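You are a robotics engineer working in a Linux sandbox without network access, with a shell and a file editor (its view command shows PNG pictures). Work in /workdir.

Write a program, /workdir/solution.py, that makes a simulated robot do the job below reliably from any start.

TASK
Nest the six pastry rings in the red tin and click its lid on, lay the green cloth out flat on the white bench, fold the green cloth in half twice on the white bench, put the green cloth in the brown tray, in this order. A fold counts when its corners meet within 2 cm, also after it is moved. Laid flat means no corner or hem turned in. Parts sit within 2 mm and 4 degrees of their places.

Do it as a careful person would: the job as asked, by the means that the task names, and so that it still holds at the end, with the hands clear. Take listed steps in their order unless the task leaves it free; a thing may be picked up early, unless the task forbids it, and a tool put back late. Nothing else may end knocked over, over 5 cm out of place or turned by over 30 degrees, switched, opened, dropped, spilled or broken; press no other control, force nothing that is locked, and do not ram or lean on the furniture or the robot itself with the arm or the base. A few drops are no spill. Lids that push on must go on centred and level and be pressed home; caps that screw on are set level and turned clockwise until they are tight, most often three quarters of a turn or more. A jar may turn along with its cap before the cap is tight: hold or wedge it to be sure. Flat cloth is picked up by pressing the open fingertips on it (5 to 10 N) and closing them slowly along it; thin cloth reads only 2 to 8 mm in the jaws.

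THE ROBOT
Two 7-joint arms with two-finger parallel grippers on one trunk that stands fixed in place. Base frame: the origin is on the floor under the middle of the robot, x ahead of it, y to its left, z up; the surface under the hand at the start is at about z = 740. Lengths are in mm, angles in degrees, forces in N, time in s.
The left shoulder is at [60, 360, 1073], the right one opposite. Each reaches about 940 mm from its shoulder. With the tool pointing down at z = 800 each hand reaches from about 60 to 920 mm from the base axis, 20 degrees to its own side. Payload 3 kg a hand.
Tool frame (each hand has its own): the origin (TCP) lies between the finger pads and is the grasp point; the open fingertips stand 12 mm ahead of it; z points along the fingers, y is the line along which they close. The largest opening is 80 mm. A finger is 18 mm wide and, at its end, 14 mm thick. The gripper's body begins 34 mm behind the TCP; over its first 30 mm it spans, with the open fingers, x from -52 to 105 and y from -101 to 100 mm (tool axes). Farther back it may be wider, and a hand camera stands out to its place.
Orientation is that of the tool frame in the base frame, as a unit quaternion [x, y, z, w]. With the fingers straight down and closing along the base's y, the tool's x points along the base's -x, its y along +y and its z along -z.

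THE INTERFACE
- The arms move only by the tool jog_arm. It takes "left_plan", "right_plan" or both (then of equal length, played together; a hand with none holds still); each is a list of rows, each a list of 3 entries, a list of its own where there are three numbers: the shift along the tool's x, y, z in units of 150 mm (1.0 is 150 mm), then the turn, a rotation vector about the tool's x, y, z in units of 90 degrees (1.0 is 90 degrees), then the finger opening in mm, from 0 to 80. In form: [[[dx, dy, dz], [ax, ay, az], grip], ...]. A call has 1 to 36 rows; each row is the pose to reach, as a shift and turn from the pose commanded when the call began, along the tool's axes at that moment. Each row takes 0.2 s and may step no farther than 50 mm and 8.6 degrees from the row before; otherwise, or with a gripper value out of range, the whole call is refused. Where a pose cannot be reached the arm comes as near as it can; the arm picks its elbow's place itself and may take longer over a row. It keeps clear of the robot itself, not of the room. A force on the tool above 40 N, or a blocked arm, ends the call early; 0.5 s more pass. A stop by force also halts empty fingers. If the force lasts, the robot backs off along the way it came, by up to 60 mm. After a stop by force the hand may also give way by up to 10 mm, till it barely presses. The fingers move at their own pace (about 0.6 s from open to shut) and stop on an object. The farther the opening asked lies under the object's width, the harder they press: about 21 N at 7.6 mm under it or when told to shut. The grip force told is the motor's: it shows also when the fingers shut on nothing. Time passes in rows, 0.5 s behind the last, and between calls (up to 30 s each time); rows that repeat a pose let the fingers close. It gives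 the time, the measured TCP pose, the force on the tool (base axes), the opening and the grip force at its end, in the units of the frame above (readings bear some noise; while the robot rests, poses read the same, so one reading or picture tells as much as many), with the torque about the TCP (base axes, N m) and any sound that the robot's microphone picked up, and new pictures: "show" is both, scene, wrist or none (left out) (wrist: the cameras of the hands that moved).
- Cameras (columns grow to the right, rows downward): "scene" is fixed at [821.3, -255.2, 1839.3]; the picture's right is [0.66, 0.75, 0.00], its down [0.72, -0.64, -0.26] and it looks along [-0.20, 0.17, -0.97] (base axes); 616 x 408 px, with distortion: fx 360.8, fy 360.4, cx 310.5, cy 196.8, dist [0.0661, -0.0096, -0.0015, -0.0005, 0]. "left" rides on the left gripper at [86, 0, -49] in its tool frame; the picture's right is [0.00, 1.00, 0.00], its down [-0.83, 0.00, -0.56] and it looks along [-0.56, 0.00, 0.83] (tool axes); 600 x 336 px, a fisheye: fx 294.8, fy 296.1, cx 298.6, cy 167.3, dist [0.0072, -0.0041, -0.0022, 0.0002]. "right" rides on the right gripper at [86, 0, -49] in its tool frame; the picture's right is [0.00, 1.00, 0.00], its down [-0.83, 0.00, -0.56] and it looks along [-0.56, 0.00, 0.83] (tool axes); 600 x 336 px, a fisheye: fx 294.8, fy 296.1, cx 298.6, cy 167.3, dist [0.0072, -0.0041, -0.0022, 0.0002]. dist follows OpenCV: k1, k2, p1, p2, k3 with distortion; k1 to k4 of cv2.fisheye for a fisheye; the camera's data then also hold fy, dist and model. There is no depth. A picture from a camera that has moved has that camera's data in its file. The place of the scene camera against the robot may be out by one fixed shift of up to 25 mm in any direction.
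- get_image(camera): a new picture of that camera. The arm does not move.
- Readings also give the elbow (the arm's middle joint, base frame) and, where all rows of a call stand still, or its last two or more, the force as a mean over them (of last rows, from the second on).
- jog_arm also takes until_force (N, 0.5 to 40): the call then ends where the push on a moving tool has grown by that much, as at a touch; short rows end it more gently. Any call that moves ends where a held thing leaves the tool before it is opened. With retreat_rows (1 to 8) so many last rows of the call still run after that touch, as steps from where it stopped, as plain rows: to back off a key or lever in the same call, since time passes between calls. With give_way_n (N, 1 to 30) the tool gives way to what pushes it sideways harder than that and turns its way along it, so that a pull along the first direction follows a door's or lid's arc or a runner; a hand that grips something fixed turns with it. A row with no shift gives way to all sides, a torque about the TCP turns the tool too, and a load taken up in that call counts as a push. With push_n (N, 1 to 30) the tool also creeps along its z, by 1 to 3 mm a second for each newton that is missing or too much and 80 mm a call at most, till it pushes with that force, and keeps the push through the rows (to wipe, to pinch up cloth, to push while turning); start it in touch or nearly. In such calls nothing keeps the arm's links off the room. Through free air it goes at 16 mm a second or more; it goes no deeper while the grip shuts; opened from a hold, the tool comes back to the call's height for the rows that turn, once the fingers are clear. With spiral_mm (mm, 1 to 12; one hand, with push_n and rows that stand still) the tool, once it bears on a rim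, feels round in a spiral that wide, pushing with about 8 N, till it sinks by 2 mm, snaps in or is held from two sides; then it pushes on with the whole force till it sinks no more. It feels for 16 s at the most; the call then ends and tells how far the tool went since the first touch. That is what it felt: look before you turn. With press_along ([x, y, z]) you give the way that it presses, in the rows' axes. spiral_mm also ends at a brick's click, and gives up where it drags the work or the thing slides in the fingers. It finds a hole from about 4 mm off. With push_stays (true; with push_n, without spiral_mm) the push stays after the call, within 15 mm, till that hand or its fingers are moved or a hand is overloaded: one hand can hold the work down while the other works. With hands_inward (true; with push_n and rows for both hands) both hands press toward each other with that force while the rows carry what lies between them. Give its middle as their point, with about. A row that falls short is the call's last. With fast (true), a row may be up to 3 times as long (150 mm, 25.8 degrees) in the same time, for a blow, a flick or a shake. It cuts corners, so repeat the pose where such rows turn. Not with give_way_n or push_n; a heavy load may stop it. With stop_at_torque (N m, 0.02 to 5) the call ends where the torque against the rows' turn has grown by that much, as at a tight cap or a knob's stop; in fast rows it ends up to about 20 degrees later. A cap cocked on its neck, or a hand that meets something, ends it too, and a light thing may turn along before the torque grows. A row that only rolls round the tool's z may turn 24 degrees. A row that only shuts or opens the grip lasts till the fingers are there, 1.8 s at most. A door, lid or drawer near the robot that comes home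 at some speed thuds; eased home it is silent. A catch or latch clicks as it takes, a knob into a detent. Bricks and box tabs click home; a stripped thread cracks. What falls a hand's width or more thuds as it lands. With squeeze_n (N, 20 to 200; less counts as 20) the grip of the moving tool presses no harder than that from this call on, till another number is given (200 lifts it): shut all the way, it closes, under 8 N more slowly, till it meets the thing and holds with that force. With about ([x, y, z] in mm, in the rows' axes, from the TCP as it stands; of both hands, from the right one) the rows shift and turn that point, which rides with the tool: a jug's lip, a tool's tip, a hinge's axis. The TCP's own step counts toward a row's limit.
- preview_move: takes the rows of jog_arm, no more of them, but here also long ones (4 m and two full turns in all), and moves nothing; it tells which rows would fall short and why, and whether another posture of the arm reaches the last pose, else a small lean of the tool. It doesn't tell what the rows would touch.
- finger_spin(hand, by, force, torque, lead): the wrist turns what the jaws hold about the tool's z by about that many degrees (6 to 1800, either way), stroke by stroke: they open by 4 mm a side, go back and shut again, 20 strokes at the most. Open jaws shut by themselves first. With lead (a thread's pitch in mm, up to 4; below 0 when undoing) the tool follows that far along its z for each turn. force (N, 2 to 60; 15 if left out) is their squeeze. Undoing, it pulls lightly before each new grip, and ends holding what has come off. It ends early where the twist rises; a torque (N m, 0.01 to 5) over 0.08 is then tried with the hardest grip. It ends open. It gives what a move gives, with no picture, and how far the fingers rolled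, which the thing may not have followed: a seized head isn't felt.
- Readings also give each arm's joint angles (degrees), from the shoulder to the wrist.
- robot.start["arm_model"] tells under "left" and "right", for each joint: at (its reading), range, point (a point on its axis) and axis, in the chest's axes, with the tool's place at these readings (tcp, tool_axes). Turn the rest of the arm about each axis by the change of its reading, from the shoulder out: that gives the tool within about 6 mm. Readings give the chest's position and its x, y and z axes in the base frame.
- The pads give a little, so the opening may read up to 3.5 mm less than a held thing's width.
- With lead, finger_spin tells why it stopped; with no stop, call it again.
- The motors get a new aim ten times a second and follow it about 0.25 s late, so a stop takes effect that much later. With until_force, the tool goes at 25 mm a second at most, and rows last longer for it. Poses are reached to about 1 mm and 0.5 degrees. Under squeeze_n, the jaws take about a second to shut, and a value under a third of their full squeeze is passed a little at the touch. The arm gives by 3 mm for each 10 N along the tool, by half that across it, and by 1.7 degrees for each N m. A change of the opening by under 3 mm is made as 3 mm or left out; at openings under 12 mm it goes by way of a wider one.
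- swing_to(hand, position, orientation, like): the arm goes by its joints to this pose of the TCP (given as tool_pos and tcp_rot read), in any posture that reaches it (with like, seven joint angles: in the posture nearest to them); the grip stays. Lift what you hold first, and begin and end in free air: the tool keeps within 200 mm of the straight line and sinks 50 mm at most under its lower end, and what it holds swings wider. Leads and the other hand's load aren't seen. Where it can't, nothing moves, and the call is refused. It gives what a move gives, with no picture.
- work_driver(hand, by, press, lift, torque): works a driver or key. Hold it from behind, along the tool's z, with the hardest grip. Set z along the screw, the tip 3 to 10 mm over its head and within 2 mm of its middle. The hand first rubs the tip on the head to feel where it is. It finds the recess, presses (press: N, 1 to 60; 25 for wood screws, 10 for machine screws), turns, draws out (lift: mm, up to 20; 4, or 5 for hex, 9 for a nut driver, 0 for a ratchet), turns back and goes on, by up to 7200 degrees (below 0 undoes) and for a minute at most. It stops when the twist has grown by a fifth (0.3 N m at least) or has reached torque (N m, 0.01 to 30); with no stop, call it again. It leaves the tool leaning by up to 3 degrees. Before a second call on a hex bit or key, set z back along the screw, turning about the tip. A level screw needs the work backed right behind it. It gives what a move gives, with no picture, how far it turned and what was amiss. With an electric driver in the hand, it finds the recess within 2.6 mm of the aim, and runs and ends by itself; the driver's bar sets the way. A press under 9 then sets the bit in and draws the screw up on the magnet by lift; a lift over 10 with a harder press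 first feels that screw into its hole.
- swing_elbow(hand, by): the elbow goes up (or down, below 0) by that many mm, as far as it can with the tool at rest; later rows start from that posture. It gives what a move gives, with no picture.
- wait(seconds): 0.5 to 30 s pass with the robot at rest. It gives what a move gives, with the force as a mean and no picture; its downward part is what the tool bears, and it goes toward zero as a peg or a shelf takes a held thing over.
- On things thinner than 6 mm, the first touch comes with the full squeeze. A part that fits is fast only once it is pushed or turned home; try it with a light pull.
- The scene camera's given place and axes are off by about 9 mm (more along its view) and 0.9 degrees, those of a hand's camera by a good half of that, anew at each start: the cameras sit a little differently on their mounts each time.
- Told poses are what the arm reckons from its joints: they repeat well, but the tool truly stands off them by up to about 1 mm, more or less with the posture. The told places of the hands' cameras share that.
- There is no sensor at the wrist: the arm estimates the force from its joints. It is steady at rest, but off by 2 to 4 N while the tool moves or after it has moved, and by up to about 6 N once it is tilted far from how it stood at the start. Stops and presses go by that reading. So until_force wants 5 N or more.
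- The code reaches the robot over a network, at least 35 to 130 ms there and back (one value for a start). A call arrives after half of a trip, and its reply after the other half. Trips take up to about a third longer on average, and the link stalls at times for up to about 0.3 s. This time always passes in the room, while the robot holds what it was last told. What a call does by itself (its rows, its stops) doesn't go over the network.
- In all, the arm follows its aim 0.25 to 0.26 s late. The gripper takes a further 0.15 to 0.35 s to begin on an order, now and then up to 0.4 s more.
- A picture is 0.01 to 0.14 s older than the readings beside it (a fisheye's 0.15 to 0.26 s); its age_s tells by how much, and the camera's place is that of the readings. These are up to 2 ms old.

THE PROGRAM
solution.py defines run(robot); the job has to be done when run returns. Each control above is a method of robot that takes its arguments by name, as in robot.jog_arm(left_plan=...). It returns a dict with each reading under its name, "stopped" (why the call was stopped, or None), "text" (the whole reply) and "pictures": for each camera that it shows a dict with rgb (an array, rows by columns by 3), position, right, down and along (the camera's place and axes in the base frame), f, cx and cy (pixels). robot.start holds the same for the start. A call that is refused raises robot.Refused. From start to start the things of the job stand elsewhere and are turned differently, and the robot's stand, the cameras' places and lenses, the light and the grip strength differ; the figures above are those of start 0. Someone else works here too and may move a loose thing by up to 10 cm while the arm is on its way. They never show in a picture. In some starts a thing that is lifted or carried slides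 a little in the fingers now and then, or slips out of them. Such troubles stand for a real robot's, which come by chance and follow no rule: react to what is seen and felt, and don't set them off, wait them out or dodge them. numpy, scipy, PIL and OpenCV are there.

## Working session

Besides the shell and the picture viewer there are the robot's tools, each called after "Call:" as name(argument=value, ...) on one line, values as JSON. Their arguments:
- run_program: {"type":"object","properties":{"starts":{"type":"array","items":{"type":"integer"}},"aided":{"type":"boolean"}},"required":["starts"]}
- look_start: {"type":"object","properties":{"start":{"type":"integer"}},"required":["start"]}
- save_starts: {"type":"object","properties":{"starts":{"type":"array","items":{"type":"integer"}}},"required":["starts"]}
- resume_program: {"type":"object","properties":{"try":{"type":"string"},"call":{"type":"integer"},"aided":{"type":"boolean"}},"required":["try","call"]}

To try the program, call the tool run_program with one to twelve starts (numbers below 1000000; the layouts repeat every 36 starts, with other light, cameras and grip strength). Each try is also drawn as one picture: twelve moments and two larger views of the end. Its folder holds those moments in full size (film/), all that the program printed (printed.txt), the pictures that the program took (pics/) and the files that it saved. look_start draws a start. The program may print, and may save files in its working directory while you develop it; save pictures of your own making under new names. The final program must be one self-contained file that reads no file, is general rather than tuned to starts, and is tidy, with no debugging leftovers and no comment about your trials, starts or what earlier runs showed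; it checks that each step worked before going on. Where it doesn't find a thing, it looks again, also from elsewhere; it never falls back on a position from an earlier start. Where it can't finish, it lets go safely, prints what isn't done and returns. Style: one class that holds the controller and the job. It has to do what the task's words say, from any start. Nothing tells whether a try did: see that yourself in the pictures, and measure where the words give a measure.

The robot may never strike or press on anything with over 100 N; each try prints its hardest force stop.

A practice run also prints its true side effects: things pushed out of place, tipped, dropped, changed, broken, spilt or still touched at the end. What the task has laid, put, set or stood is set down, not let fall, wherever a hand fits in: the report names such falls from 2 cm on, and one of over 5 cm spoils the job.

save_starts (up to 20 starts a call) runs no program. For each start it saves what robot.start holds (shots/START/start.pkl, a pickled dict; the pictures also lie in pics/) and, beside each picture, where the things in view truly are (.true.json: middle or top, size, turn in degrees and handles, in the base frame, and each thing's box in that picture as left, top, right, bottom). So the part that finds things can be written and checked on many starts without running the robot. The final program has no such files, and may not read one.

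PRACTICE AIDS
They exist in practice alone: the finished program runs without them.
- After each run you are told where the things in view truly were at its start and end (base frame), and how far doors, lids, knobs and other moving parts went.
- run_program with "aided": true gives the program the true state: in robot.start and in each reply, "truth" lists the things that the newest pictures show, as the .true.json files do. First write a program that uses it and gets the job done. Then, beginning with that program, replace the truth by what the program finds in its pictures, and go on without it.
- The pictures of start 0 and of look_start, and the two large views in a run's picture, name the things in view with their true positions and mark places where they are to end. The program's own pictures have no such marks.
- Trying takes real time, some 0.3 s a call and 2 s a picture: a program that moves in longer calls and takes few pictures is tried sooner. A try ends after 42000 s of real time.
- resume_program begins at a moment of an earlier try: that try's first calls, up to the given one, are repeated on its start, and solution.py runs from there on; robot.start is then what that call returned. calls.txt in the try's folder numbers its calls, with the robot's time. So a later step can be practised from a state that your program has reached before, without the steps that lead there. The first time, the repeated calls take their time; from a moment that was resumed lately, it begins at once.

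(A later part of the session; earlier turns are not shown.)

```bash
cd /workdir && cat src/10_head.py src/30_control.py
```

```text
"""Nest the pastry rings, close the tin, then spread, fold and stow the cloth.

Lengths are in mm and angles in degrees, in the robot's base frame.  A pose is
[x, y, z, yaw, tilt, roll]: all angles zero is the tool pointing down with its
camera on the robot's side, and a positive tilt raises the camera's side.
"""
from collections import namedtuple
from contextlib import suppress
from itertools import combinations
from types import SimpleNamespace

import cv2
import numpy as np
from scipy.ndimage import gaussian_filter1d, minimum_filter1d
from scipy.optimize import least_squares
from scipy.spatial.transform import Rotation

LEFT, RIGHT = "left", "right"
HANDS = (LEFT, RIGHT)
SIDE = {LEFT: 1, RIGHT: -1}
OTHER = {LEFT: RIGHT, RIGHT: LEFT}
DOWN = np.diag([-1.0, 1.0, -1.0])
UP = np.array([0.0, 0.0, 1.0])

BENCH_Z = 740.0
TIP = 12.0                  # fingertips ahead of the TCP
CAMERA = np.array([86.0, 0.0, -49.0])       # a hand's camera, in its tool frame
TILTS = (0, 10, 19, 27)     # a leaning hand reaches farther
TIN_FLOOR = 3.0
LID_SEAT = 10.0             # the closed lid's lower edge above the bench
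KNOB_TOP = 49.0
KNOB = 22.0
PATIENCE = 3000.0           # s, after which no new attempt at the cloth is begun
DEEPEST = 555.0             # how far beyond the bench's near edge a hand stays clear of the wall
SAFE_Z = 880.0              # a hand at this height clears all that lies on the bench

LENGTH, BREADTH = 490.0, 350.0      # of the cloth
DIAGONAL = float(np.hypot(LENGTH, BREADTH))
PRESS_Z = BENCH_Z + TIP     # the TCP when the fingertips touch the bench
CORNER_GRIPS = ((34.0, 46.0), (42.0, 60.0), (56.0, 76.0))   # distances from a corner's tip, and openings
CORNER_DEPTH, CORNER_OPENING = CORNER_GRIPS[0]
INSET = CORNER_DEPTH / np.sqrt(2)       # how far a pinch at a corner is from its hems
RUN_UP = 95.0               # how far the hands go while the end of a hanging cloth lands
LAYER = 2.0                 # the height that a layer of cloth adds
LEAST_GAP = 1.3             # between fingers that hold cloth
SCOOP_PIN = (28.0, 30.0)    # where the folded cloth is pinned, from its far side and from its right side
TRAY = (320.0, 250.0)
TRAY_FLOOR_Z, TRAY_RIM_Z = BENCH_Z + 4, BENCH_Z + 30

CELL = 2.0                  # maps of the bench: rows along x, columns along y
MAP_ORIGIN = np.array([150.0, -760.0])
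MAP_SHAPE = (460, 720)

# Hue range and least saturation of each colour, after white balance.
COLOURS = {
    "teal": (168, 205, 0.25), "pink": (322, 352, 0.22), "orange": (11, 29, 0.42),
    "yellow": (33, 58, 0.30), "green": (95, 134, 0.20), "purple": (245, 290, 0.20),
    "red": (349, 372, 0.26), "brown": (0, 34, 0.19), "cloth": (115, 166, 0.17),
}
# Colour, radius and height of the round things; for the tin, of its red band.
ROUND = {
    "teal": ("teal", 11.4, 30.0), "pink": ("pink", 14.8, 30.0),
    "orange": ("orange", 18.3, 30.0), "yellow": ("yellow", 21.8, 30.0),
    "green": ("green", 25.3, 30.0), "purple": ("purple", 28.8, 30.0),
    "lid": ("red", 36.4, 28.4), "tin": ("red", 36.1, 10.3),
}
RINGS = ("teal", "pink", "orange", "yellow", "green", "purple")

# Both hands at once: their middle, the heading of the line from the right hand to the left,
# their distance, how far each is turned toward the other, and how far both lean about the line.
Pair = namedtuple("Pair", "x y z line span left_toe right_toe pitch", defaults=(90.0, 90.0, 0.0))


class Failed(Exception):
    """A step of the job could not be done."""


# ---------------------------------------------------------------- geometry

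def unit(v):
    v = np.asarray(v, float)
    return v / np.maximum(np.linalg.norm(v, axis=-1, keepdims=True), 1e-9)


def heading(v):
    return float(np.degrees(np.arctan2(v[1], v[0])))


def direction(angle):
    return np.array([np.cos(np.radians(angle)), np.sin(np.radians(angle))])


def across(v):
    """The plane vector v turned a quarter turn to the left."""
    return np.array([-v[1], v[0]])


def wrap(angle, period=360.0):
    return (angle + period / 2) % period - period / 2


def pose_at(xy, z, yaw=0.0, tilt=0.0, roll=0.0):
    return np.array([xy[0], xy[1], z, yaw, tilt, roll], float)


def raised(pose, z):
    return np.r_[pose[:2], z, pose[3:]]


def shifted(pose, by):
    return pose + np.r_[by, np.zeros(6 - len(by))]


def tool_axes(pose):
    """The tool's axes in the base frame, as columns."""
    (sa, sb, sc), (ca, cb, cc) = np.sin(np.radians(pose[3:])), np.cos(np.radians(pose[3:]))
    return np.array([[ca * cb, ca * sb * sc - sa * cc, ca * sb * cc + sa * sc],
                     [sa * cb, sa * sb * sc + ca * cc, sa * sb * cc - ca * sc],
                     [-sb, cb * sc, cb * cc]]) @ DOWN


def turned(pose, pivot, angle):
    """A pose leaned by an angle about a level axis through its TCP."""
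    turn = Rotation.from_rotvec(np.r_[pivot, 0.0] * angle, degrees=True).as_matrix()
    yaw, tilt, roll = Rotation.from_matrix(turn @ tool_axes(pose) @ DOWN).as_euler("ZYX", degrees=True)
    return np.r_[pose[:3], pose[3] + wrap(yaw - pose[3]), tilt, roll]


def underside(pose):
    """The height of the lowest corner of the gripper's body."""
    body = np.array([[x, y, -34.0] for x in (-52, 105) for y in (-100, 100)])
    return pose[2] + (body @ tool_axes(pose)[2]).min()


# ---------------------------------------------------------------- pictures

def lens_angle(shot, theta):
    k, t2 = shot.dist, theta * theta
    return theta * (1 + t2 * (k[0] + t2 * (k[1] + t2 * (k[2] + t2 * k[3]))))


def project(shot, points):
    """Pixels at which a hand camera sees points."""
    local = (np.asarray(points, float) - shot.eye) @ shot.axes.T
    radial = np.maximum(np.hypot(local[..., 0], local[..., 1]), 1e-9)
    scale = lens_angle(shot, np.minimum(np.arctan2(radial, local[..., 2]), 1.6)) / radial
    return local[..., :2] * scale[..., None] * shot.focal + shot.centre


def unproject(shot, pixels, z):
    """Where the rays through pixels meet the level z."""
    plane = (np.asarray(pixels, float) - shot.centre) / shot.focal
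    seen = np.maximum(np.linalg.norm(plane, axis=-1), 1e-9)
    theta = seen
    for _ in range(4):
        theta = theta + seen - lens_angle(shot, theta)
    rays = np.concatenate([plane * (np.sin(theta) / seen)[..., None],
                           np.cos(theta)[..., None]], axis=-1) @ shot.axes
    return shot.eye + rays * ((z - shot.eye[2]) / np.minimum(rays[..., 2:], -1e-3))


def sample(image, pixels, outside=0.0):
    """An image's values at pixels, interpolated."""
    flat = np.asarray(pixels, np.float32).reshape(-1, 2)
    rows = np.resize(flat, (-(-len(flat) // 512), 512, 2))
    values = cv2.remap(image, rows, None, cv2.INTER_LINEAR,
                       borderMode=cv2.BORDER_CONSTANT, borderValue=outside)
    return values.ravel()[:len(flat)].reshape(np.shape(pixels)[:-1])


def correct_mount(shot, offset):
    """Applies a calibration: the mount's shift and turn, and how far blur moves an edge."""
    shot.eye = shot.told_eye + offset[:3] @ shot.told_axes
    shot.axes = Rotation.from_rotvec(offset[3:6], degrees=True).as_matrix() @ shot.told_axes
    shot.fringe = offset[6]


def bench_tint(rgb):
    """The colour cast of a picture that shows mostly bench."""
    pixels = rgb[20:240:4, 60:-60:4].reshape(-1, 3).astype(np.float32) + 1
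    pixels = pixels[pixels.mean(axis=1) > np.percentile(pixels.mean(axis=1), 55)]
    return np.median(pixels / pixels.mean(axis=1, keepdims=True), axis=0)


def make_shot(picture, hand, pose, gap, tint, offset):
    """A hand camera's picture, white-balanced, with its geometry and blind spots."""
    rgb = cv2.GaussianBlur(picture["rgb"].astype(np.float32), (0, 0), 0.7) / tint
    hsv = cv2.cvtColor((rgb / 255).astype(np.float32), cv2.COLOR_RGB2HSV)
    light = (picture["rgb"] / (255 * tint)).astype(np.float32) ** 2.2
    shot = SimpleNamespace(
        purity=cv2.GaussianBlur(np.ptp(light, axis=2), (0, 0), 0.7) * 400,
        hand=hand, pose=pose, hue=hsv[..., 0], saturation=hsv[..., 1],
        chroma=np.ptp(rgb, axis=2).astype(np.float32), grey=rgb.mean(axis=2).astype(np.float32),
        told_eye=np.array(picture["position"], float),
        told_axes=np.array([picture["right"], picture["down"], picture["along"]], float),
        focal=np.array([picture["f"], picture["fy"]]), dist=picture["dist"],
        centre=np.array([picture["cx"], picture["cy"]]), masks={}, lookups={})
    correct_mount(shot, offset)
    blind = np.zeros(shot.hue.shape, np.uint8)
    for side in (-1, 1):
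        finger = np.array([[x, side * (gap / 2 + y), z] for x in (-11, 11)
                           for y, z in ((0, 13), (15, 13), (0, -14), (20, -6), (42, -34))])
        hull = cv2.convexHull(project(shot, pose[:3] + finger @ tool_axes(pose).T).astype(np.int32))
        cv2.fillConvexPoly(blind, hull, 1)
    blind = cv2.dilate(blind, np.ones((3, 3), np.uint8), iterations=5 if offset.any() else 16)
    rows, columns = np.indices(blind.shape)
    blind[np.hypot(columns - shot.centre[0], rows - shot.centre[1]) > 305] = 1
    shot.visible = (1 - blind).astype(np.float32)
    return shot


def colour_mask(shot, colour):
    if colour not in shot.masks:
        low, high, saturation = COLOURS[colour]
        mask = ((shot.hue - low) % 360 < high - low) & (shot.saturation > saturation)
        shot.masks[colour] = (mask & (shot.chroma > 5)).astype(np.float32)
    return shot.masks[colour]


def to_cells(xy):
    """Map pixels (column, row) of places on the bench."""
    return ((np.asarray(xy)[..., :2] - MAP_ORIGIN) / CELL)[..., ::-1]


def to_bench(cells):
    return np.asarray(cells, float)[..., ::-1] * CELL + MAP_ORIGIN


def map_of(shot, image, z=BENCH_Z + 2):
    """An image of a shot, laid out on the bench's map."""
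    if z not in shot.lookups:
        xy = to_bench(np.indices(MAP_SHAPE)[::-1].transpose(1, 2, 0))
        shot.lookups[z] = project(shot, np.dstack([xy, np.full(MAP_SHAPE, z)])).astype(np.float32)
    return cv2.remap(image, shot.lookups[z], None, cv2.INTER_LINEAR)


def disc(size):
    return cv2.getStructuringElement(cv2.MORPH_ELLIPSE, (size, size))


# ---------------------------------------------------------------- round things

def label(name):
    return name + " ring" if name in RINGS else name


def width(name):
    """How wide a thing is where it is held."""
    return KNOB if name == "lid" else 2 * ROUND[name][1]


def hold_height(name):
    """The TCP above the foot of a held thing."""
    return 47.0 if name == "lid" else 32.0


def close_views(grasp):
    """Poses above a grasp, to either side, from which the camera sees the thing's wall well."""
    axes = tool_axes(grasp)
    behind = np.linalg.norm((axes @ CAMERA)[:2])
    aside = np.sqrt(max(0.0, (84 + 1.2 * grasp[4]) ** 2 - behind ** 2))
    return [shifted(grasp, side * axes[:, 1] + 48 * UP) for side in {-aside, aside}]


def sight(shot, point):
    """The level direction in which a camera sees a point."""
    return unit((point - shot.eye) * [1, 1, 0])


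def cross_bearings(shots, readings, point=None):
    """A vector, and the error along the line of sight that its readings in several shots share."""
    sights = [sight(shot, readings[0] if point is None else point) for shot in shots]
    terms = np.vstack([np.c_[np.eye(3), along] for along in sights])
    solution = np.linalg.lstsq(terms, np.ravel(readings), rcond=None)[0]
    return np.r_[solution[:2], readings[0][2]], solution[3]


def outline(shot, name, foot, axis=UP):
    """Points on a round thing's silhouette, from its foot, and their normals in the picture."""
    _, radius, height = ROUND[name]
    first = unit(np.cross(axis, [0.3, 1.0, 0.7]))
    angles = np.linspace(0, 2 * np.pi, 64, endpoint=False)[:, None]
    radial = np.cos(angles) * first + np.sin(angles) * np.cross(axis, first)
    view = shot.eye - foot
    along = view @ axis
    facing = radial @ view > radius
    on_foot = facing if along > 0 else ~facing
    on_top = ~facing if along > height else facing
    if 0 < along <= height:
        on_foot = on_top = facing
    if name == "tin":
        on_top = np.zeros_like(facing)
    nested = name in RINGS and abs(foot[2] - BENCH_Z - TIN_FLOOR) < 1e-6
    if nested:                              # the tin hides the lower part of the wall
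        on_foot = np.zeros_like(facing)
    points = [radial[on_foot] * radius, radial[on_top] * radius + axis * height]
    tangents = [np.cross(axis, radial[on_foot]), np.cross(axis, radial[on_top])]
    level = view - along * axis
    if np.linalg.norm(level) > radius + 1:
        cosine = radius / np.linalg.norm(level)
        steps = np.arange(17.5 if nested else 2.5, height - 1, 3.0)[:, None]
        for side in (-1, 1):
            edge = cosine * unit(level) + side * np.sqrt(1 - cosine ** 2) * np.cross(axis, unit(level))
            points.append(edge * radius + steps * axis)
            tangents.append(np.tile(axis, (len(steps), 1)))
    points, tangents = np.vstack(points), np.vstack(tangents)
    pixels = project(shot, foot + points)
    normals = unit(project(shot, foot + points + 0.2 * tangents) - pixels)[:, ::-1] * [1, -1]
    outward = pixels - project(shot, foot + axis * height / 2)
    return points, normals * np.sign((normals * outward).sum(axis=1))[:, None]


def find_edges(shot, name, foot, axis=UP, reach=4.0):
    """Pairs a thing's silhouette with the edges of its colour in the picture."""
    points, normals = outline(shot, name, foot, axis)
    if len(points) < 8:
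        return SimpleNamespace(points=points[:0], normals=normals[:0], pixels=normals[:0], seen=0)
    pixels = project(shot, foot + points)
    steps = np.arange(-reach - 3, reach + 3.1, 0.5)
    lines = pixels[:, None] + steps[:, None] * normals[:, None]
    seen = sample(shot.visible, lines[:, [len(steps) // 2 - 6, len(steps) // 2 + 6]]).min(axis=1) > 0.9
    total = np.cumsum(sample(colour_mask(shot, ROUND[name][0]), lines), axis=1)
    drop = (2 * total[:, 4:-4] - total[:, :-8] - total[:, 8:]) / 4
    best = np.argmax(drop - 0.02 * np.abs(steps[4:-4]), axis=1)
    rows = np.arange(len(points))
    chroma = sample(shot.purity, lines)
    window = np.clip(best[:, None] + np.arange(-1, 9), 0, len(steps) - 2)
    fall = np.maximum(chroma[rows[:, None], window] - chroma[rows[:, None], window + 1], 0) ** 2
    shift = ((steps[window] + 0.25) * fall).sum(axis=1) / np.maximum(fall.sum(axis=1), 1e-6)
    found = pixels + shift[:, None] * normals
    good = seen & (drop[rows, best] > 0.5) & (fall.sum(axis=1) > 0.02) & (sample(shot.visible, found) > 0.9)
    return SimpleNamespace(points=points[good], normals=normals[good], pixels=found[good],
                           seen=int(seen.sum()))


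def edge_errors(shot, edges, foot, turn=None):
    points = edges.points if turn is None else edges.points @ turn.T
    return ((project(shot, foot + points) - edges.pixels) * edges.normals).sum(axis=1) + shot.fringe


def fit_round(shot, name, foot, shifts=np.eye(3)[:2], axis=UP, hinges=(), reaches=(6, 3, 2)):
    """Fits a round thing's silhouette; it may shift along `shifts` and turn about `hinges`."""
    foot, count = np.array(foot, float), len(shifts)
    hinges = np.reshape(hinges, (-1, 3))
    # The last unknown swells the silhouette: light and shade move a colour's edge a little.
    stiffness = np.r_[np.full(count + len(hinges), 0.03), 4.0 if count == 3 or name == "tin" else 0.8]

    def turn(x):
        return Rotation.from_rotvec(x[count:-1] @ hinges, degrees=True).as_matrix()

    def errors(x):
        return np.r_[edge_errors(shot, edges, foot + x[:count] @ shifts, turn(x)) + x[-1], stiffness * x]

    for reach in reaches:
        edges = find_edges(shot, name, foot, axis, reach)
        if len(edges.points) < 10:
            return SimpleNamespace(foot=foot, axis=axis, match=0.0, count=0)
        result = least_squares(errors, np.zeros(len(stiffness)), loss="soft_l1", f_scale=0.4, max_nfev=15)
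        foot, axis = foot + result.x[:count] @ shifts, turn(result.x) @ axis
    pixel = np.linalg.norm(foot - shot.eye) / shot.focal[0]
    close = int((np.abs(result.fun[:len(edges.points)]) < max(1.1, 0.55 / pixel)).sum())
    match = close / max(edges.seen, 24) if abs(result.x[-1]) < 1.3 + 0.7 / pixel else 0.0
    return SimpleNamespace(foot=foot, axis=axis, match=match, count=close)


def detect_round(shot, name, z=BENCH_Z):
    """Fits of an upright round thing at the patches of its colour, the best first."""
    colour, radius, height = ROUND[name]
    mask = colour_mask(shot, colour)
    patches = cv2.dilate((mask * shot.visible).astype(np.uint8), np.ones((3, 3), np.uint8))
    _, _, stats, centres = cv2.connectedComponentsWithStats(patches)
    span = np.linspace(-1, 1, 21) * (radius + 15)
    grid = np.stack(np.meshgrid(span, span, [0.0]), axis=-1).reshape(-1, 3)
    fits = []
    for index in 1 + np.argsort(-stats[1:, cv2.CC_STAT_AREA])[:5]:
        guess = np.r_[unproject(shot, centres[index], z + height / 2)[:2], z]
        if stats[index, cv2.CC_STAT_AREA] < 30 or np.linalg.norm(guess - shot.eye) > 850:
            continue
        points, normals = outline(shot, name, guess)
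        if len(points) < 8:
            continue
        pixels = project(shot, guess + grid[:, None] + points[::2])
        margin = max(1.2, 0.6 * (span[1] - span[0]) * shot.focal[0] / np.linalg.norm(guess - shot.eye))
        score = (sample(mask, pixels - margin * normals[::2])
                 * (1 - sample(mask, pixels + margin * normals[::2], 1.0))).sum(axis=1)
        fit = fit_round(shot, name, guess + grid[np.argmax(score)], reaches=(3 * margin + 2, 3, 2))
        if name == "tin" and sample(mask, project(shot, fit.foot + 20 * UP)) > 0.5:
            continue
        if fit.match > 0.45:
            fits.append(fit)
    return sorted(fits, key=lambda fit: -fit.match)


def best_supported(fits):
    """Of fits from several pictures, the one that most agree with; None if there are none."""
    return max(fits, default=None, key=lambda fit: fit.match + sum(
        other.match * other.count for other in fits if np.linalg.norm(other.foot - fit.foot) < 20))


def detect_lying(shot, name):
    """The best fit of a ring that lies on its side, or None."""
    colour, radius, height = ROUND[name]
    mask = (colour_mask(shot, colour) * shot.visible).astype(np.uint8)
    _, _, stats, centres = cv2.connectedComponentsWithStats(cv2.dilate(mask, np.ones((5, 5), np.uint8)))
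    fits = []
    for index in 1 + np.argsort(-stats[1:, cv2.CC_STAT_AREA])[:2]:
        middle = unproject(shot, centres[index], BENCH_Z + radius)
        if stats[index, cv2.CC_STAT_AREA] > 80 and np.linalg.norm(middle - shot.eye) < 600:
            for angle in range(0, 180, 20):
                axis = np.r_[direction(angle), 0.0]
                fits.append(fit_round(shot, name, middle - axis * height / 2, axis=axis, hinges=[UP],
                                      reaches=(12, 6, 3, 2)))
    return max((fit for fit in fits if fit.match > 0.65), key=lambda fit: fit.match, default=None)


def hide_round(shot, name, foot, axis):
    """Marks what a round thing covers in a picture as not visible."""
    hull = cv2.convexHull(project(shot, foot + outline(shot, name, foot, axis)[0]).astype(np.int32))
    cv2.fillConvexPoly(shot.visible, hull, 0.0)
    cv2.polylines(shot.visible, [hull], True, 0.0, 5)


def adjust_mounts(shots, places, offsets):
    """Refines the cameras' mounts and the things' places together, from many views."""
    names, hands = list(places), sorted({shot.hand for shot in shots})
    prior = np.tile([0.1] * 3 + [1.0] * 4, len(hands))
    x = np.r_[np.ravel([offsets[hand] for hand in hands]), np.ravel([places[n][:2] for n in names])]

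    def unpack(x):
        mounts = dict(zip(hands, x[:len(prior)].reshape(-1, 7)))
        for shot in shots:
            correct_mount(shot, mounts[shot.hand])
        return mounts, {n: np.r_[xy, BENCH_Z] for n, xy in zip(names, x[len(prior):].reshape(-1, 2))}

    def errors(x):
        feet = unpack(x)[1]
        return np.concatenate([edge_errors(shot, edges, feet[name]) for shot, name, edges in pairs]
                              + [prior * x[:len(prior)], 0.01 * (x - first)])

    for slack in (25, 6):
        feet, pairs, first = unpack(x)[1], [], x.copy()
        for shot in shots:
            for name in names:
                fit = fit_round(shot, name, feet[name], reaches=(12, 4, 2))
                if fit.match > 0.6 and name != "tin" and np.linalg.norm(fit.foot - feet[name]) < slack:
                    pairs.append((shot, name, find_edges(shot, name, fit.foot, reach=2)))
        result = least_squares(errors, x, loss="soft_l1", f_scale=0.5, max_nfev=30, x_scale="jac")
        x = result.x
    return unpack(x)


class Job:
    """The robot's controller and the job."""

    def __init__(self, robot):
        self.robot = robot
        self.state = robot.start
        chest = np.array(self.state["chest position"])
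        self.shoulder = {h: chest + self.state["arm_model"][h]["point"][0] for h in HANDS}
        self.grip = {hand: 80.0 for hand in HANDS}
        self.mount = {hand: np.zeros(7) for hand in HANDS}
        self.tint = {}
        self.places = {}
        self.nested = []
        self.pile = np.zeros((0, 2))
        self.load = {hand: None for hand in HANDS}
        self.hold = np.zeros(3)
        self.off_centre = {hand: 0.0 for hand in HANDS}
        self.tin_bias = 0.0
        self.snapped = False
        self.near_edge = self.left_edge = None
        self.work = self.cloth = self.tray = self.tray_home = self.tin_home = None

    # ------------------------------------------------------------ arms

    def pose(self, hand):
        """The hand's pose, with its yaw unwound as far as the wrist is."""
        position = np.array(self.state[hand + "_tool_pos"], float)
        axes = Rotation.from_quat(self.state[hand + "_tcp_rot"]).as_matrix()
        yaw, tilt, roll = Rotation.from_matrix(axes @ DOWN).as_euler("ZYX", degrees=True)
        wound = self.bearing(hand, position) + SIDE[hand] * self.state[hand + "_joint angles"][6]
        return np.r_[position, wound + wrap(yaw - wound), tilt, roll]

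    def gap(self, hand):
        return self.state[hand + "_finger_gap"]

    def bearing(self, hand, xy):
        return heading(xy[:2] - self.shoulder[hand][:2])

    def slack(self, hand, pose):
        """How far a pose lies within the arm's reach and the wrist's range; below 0, outside."""
        axis = tool_axes(pose)[:, 2]
        wrist = pose[:3] - 207 * axis - self.shoulder[hand]
        depth = wrist @ axis
        span = np.hypot(np.linalg.norm(wrist - depth * axis) - 88, depth)
        twist = SIDE[hand] * (pose[3] - self.bearing(hand, pose))
        return min(712 - span, span - 245, 2 * (twist + 192), 2 * (110 - twist))

    def path_slack(self, hand, poses):
        return min(self.slack(hand, a + (b - a) * t) for a, b in zip(poses, poses[1:])
                   for t in np.linspace(0, 1, 9)[1:])

    def lean(self, hand, pose, least=0):
        """This pose, leaning no more than the arm's reach calls for."""
        pivot = across(direction(self.bearing(hand, pose)))
        poses = [turned(pose, pivot, -angle) for angle in (least, 0, 8, 16, 24, 32, 40, 50, 60, -10, -20)]
        return max((pose for pose in poses if pose is poses[1] or underside(pose) > BENCH_Z + 14),
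                   key=lambda pose: min(self.slack(hand, pose), 18))

    def move(self, paths, speed=220.0, dwell=0, **options):
        """Takes hands through lists of poses together; tells whether they got there."""
        poses = {hand: [self.pose(hand)] for hand in paths}
        for goals in zip(*paths.values()):
            steps = [goal - poses[hand][-1] for hand, goal in zip(paths, goals)]
            count = int(np.ceil(max(max(np.linalg.norm(step[:3]) / min(0.2 * speed, 48),
                                        (np.linalg.norm(step[3:5]) + abs(step[5])) / 8, 1e-3)
                                    for step in steps)))
            for hand, step in zip(paths, steps):
                start = poses[hand][-1]
                poses[hand] += [start + step * (i + 1) / count for i in range(count)]
        poses = {hand: rows[1:] + rows[-1:] * dwell for hand, rows in poses.items()}
        for first in range(0, max(len(next(iter(poses.values()))) - 1, 1), 35):
            chunk = {hand: rows[first:first + 36] for hand, rows in poses.items()}
            self.jog({hand: self.rows(hand, rows) for hand, rows in chunk.items()}, **options)
            if self.state["stopped"] or any(np.linalg.norm(self.pose(hand)[:3] - rows[-1][:3]) > 16
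                                            for hand, rows in chunk.items()):
                return False
        return True

    def rows(self, hand, poses):
        here = self.pose(hand)
        axes = tool_axes(here)
        return [[((pose[:3] - here[:3]) @ axes / 150).tolist(),
                 (Rotation.from_matrix(axes.T @ tool_axes(pose)).as_rotvec(degrees=True) / 90).tolist(),
                 self.grip[hand]] for pose in poses]

    def jog(self, plans, **options):
        try:
            self.state = self.robot.jog_arm(**{h + "_plan": rows for h, rows in plans.items()}, **options)
        except self.robot.Refused as refusal:
            raise Failed(f"a move was refused: {refusal}") from refusal
        self.snapped |= any(line.startswith("heard") and ("snap" in line or "click" in line)
                            for line in self.state["text"].splitlines())

    def go(self, hand, *poses, **options):
        return self.move({hand: poses}, **options)

    def settle(self, hand, pose):
        """Goes to a pose close by, as exactly as the arm can."""
        for _ in range(3):
            self.go(hand, pose, speed=120, dwell=1)
            if np.linalg.norm(self.pose(hand)[:2] - pose[:2]) < 0.4:
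                break

    def fingers(self, hands, *openings, **options):
        """Takes the fingers through these openings while the hands stand still."""
        openings = [float(np.clip(opening, 0, 80)) for opening in openings]
        self.jog({hand: [[[0, 0, 0], [0, 0, 0], opening] for opening in openings] for hand in hands},
                 **options)
        self.grip.update({hand: openings[-1] for hand in hands})

    def route(self, hand, start, goal, z):
        """Poses that lead from start to goal at the height z or above, within reach."""
        ends = [raised(start, max(start[2], z)), raised(goal, max(goal[2], z))]
        routes = [ends]
        bearings = [self.bearing(hand, end) for end in ends]
        for radius in (560, 460, 660):
            easy = [np.r_[self.shoulder[hand][:2] + radius * direction(bearing), end[2:]]
                    for bearing, end in zip(bearings, ends)]
            routes.append([ends[0], *easy, ends[1]])
        return max(routes, key=lambda poses: min(self.path_slack(hand, poses), 0)) + [goal]

    def travel(self, hand, goal, z=SAFE_Z, **options):
        poses = self.route(hand, self.pose(hand), goal, z)
        moving = [b for a, b in zip([self.pose(hand)] + poses, poses) if np.abs(b - a).max() > 1]
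        return self.go(hand, *(moving or [goal]), **options)

    def retreat(self, hand):
        """Takes a hand to its resting place, round the other one; tells whether it got there."""
        rest, here = pose_at([400, SIDE[hand] * 470], 1060), self.pose(hand)
        if np.linalg.norm(here - rest) > 10:
            apart = SIDE[hand] * (here[1] - self.pose(OTHER[hand])[1])
            if apart < 200:
                clear = raised(here, max(here[2], SAFE_Z))
                self.go(hand, *(self.lean(hand, shifted(clear, [0, SIDE[hand] * by])) for by in (0, 260 - apart)))
            if not self.travel(hand, rest):
                return False
            self.straighten(hand)
        return True

    def park(self, hand):
        """Takes a hand out of the other's way."""
        if not self.retreat(hand) and self.grip[OTHER[hand]] > 5:
            self.retreat(OTHER[hand])
            self.retreat(hand)

    def straighten(self, hand):
        """Brings the elbow back on top if it has wandered off."""
        joints = self.state[hand + "_joint angles"]
        if abs(joints[2]) > 45 or abs(joints[4]) > 60:
            pose = self.pose(hand)
            bearing = self.bearing(hand, pose)
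            like = [-SIDE[hand] * bearing, 0, 0, 135, 0, 45, SIDE[hand] * (pose[3] - bearing)]
            try:
                self.state = self.robot.swing_to(
                    hand=hand, position=pose[:3].tolist(),
                    orientation=self.state[hand + "_tcp_rot"], like=[float(q) for q in like])
            except self.robot.Refused:
                pass

    # ------------------------------------------------------------ cameras

    def shoot(self, hand):
        picture = self.robot.get_image(camera=hand)["pictures"][hand]
        if hand not in self.tint:
            self.tint[hand] = bench_tint(picture["rgb"])
        return make_shot(picture, hand, self.pose(hand), self.gap(hand), self.tint[hand], self.mount[hand])

    def look_from(self, hand, pose, z=SAFE_Z):
        self.travel(hand, pose, z, dwell=3)
        return self.shoot(hand)

    def view_pose(self, hand, xy, height, yaw=0.0):
        """A pose within reach from which the camera, about this high, has xy in mid view."""
        for tilt in (30, 20, 10, 0, -10):
            pose = pose_at(xy, BENCH_Z, yaw, tilt)
            axes = tool_axes(pose)
            ray = axes @ unit([-0.5, 0.0, 0.866])
            pose[:3] += ray * height / ray[2] - axes @ CAMERA
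            if self.slack(hand, pose) > 15:
                return pose
        middle = self.shoulder[hand][:2] + 520 * direction(self.bearing(hand, pose))
        if np.linalg.norm(middle - xy) < 30:
            return pose_at(middle, 1000, 0, 20)
        return self.view_pose(hand, xy + 30 * unit(middle - xy), height, yaw)
```

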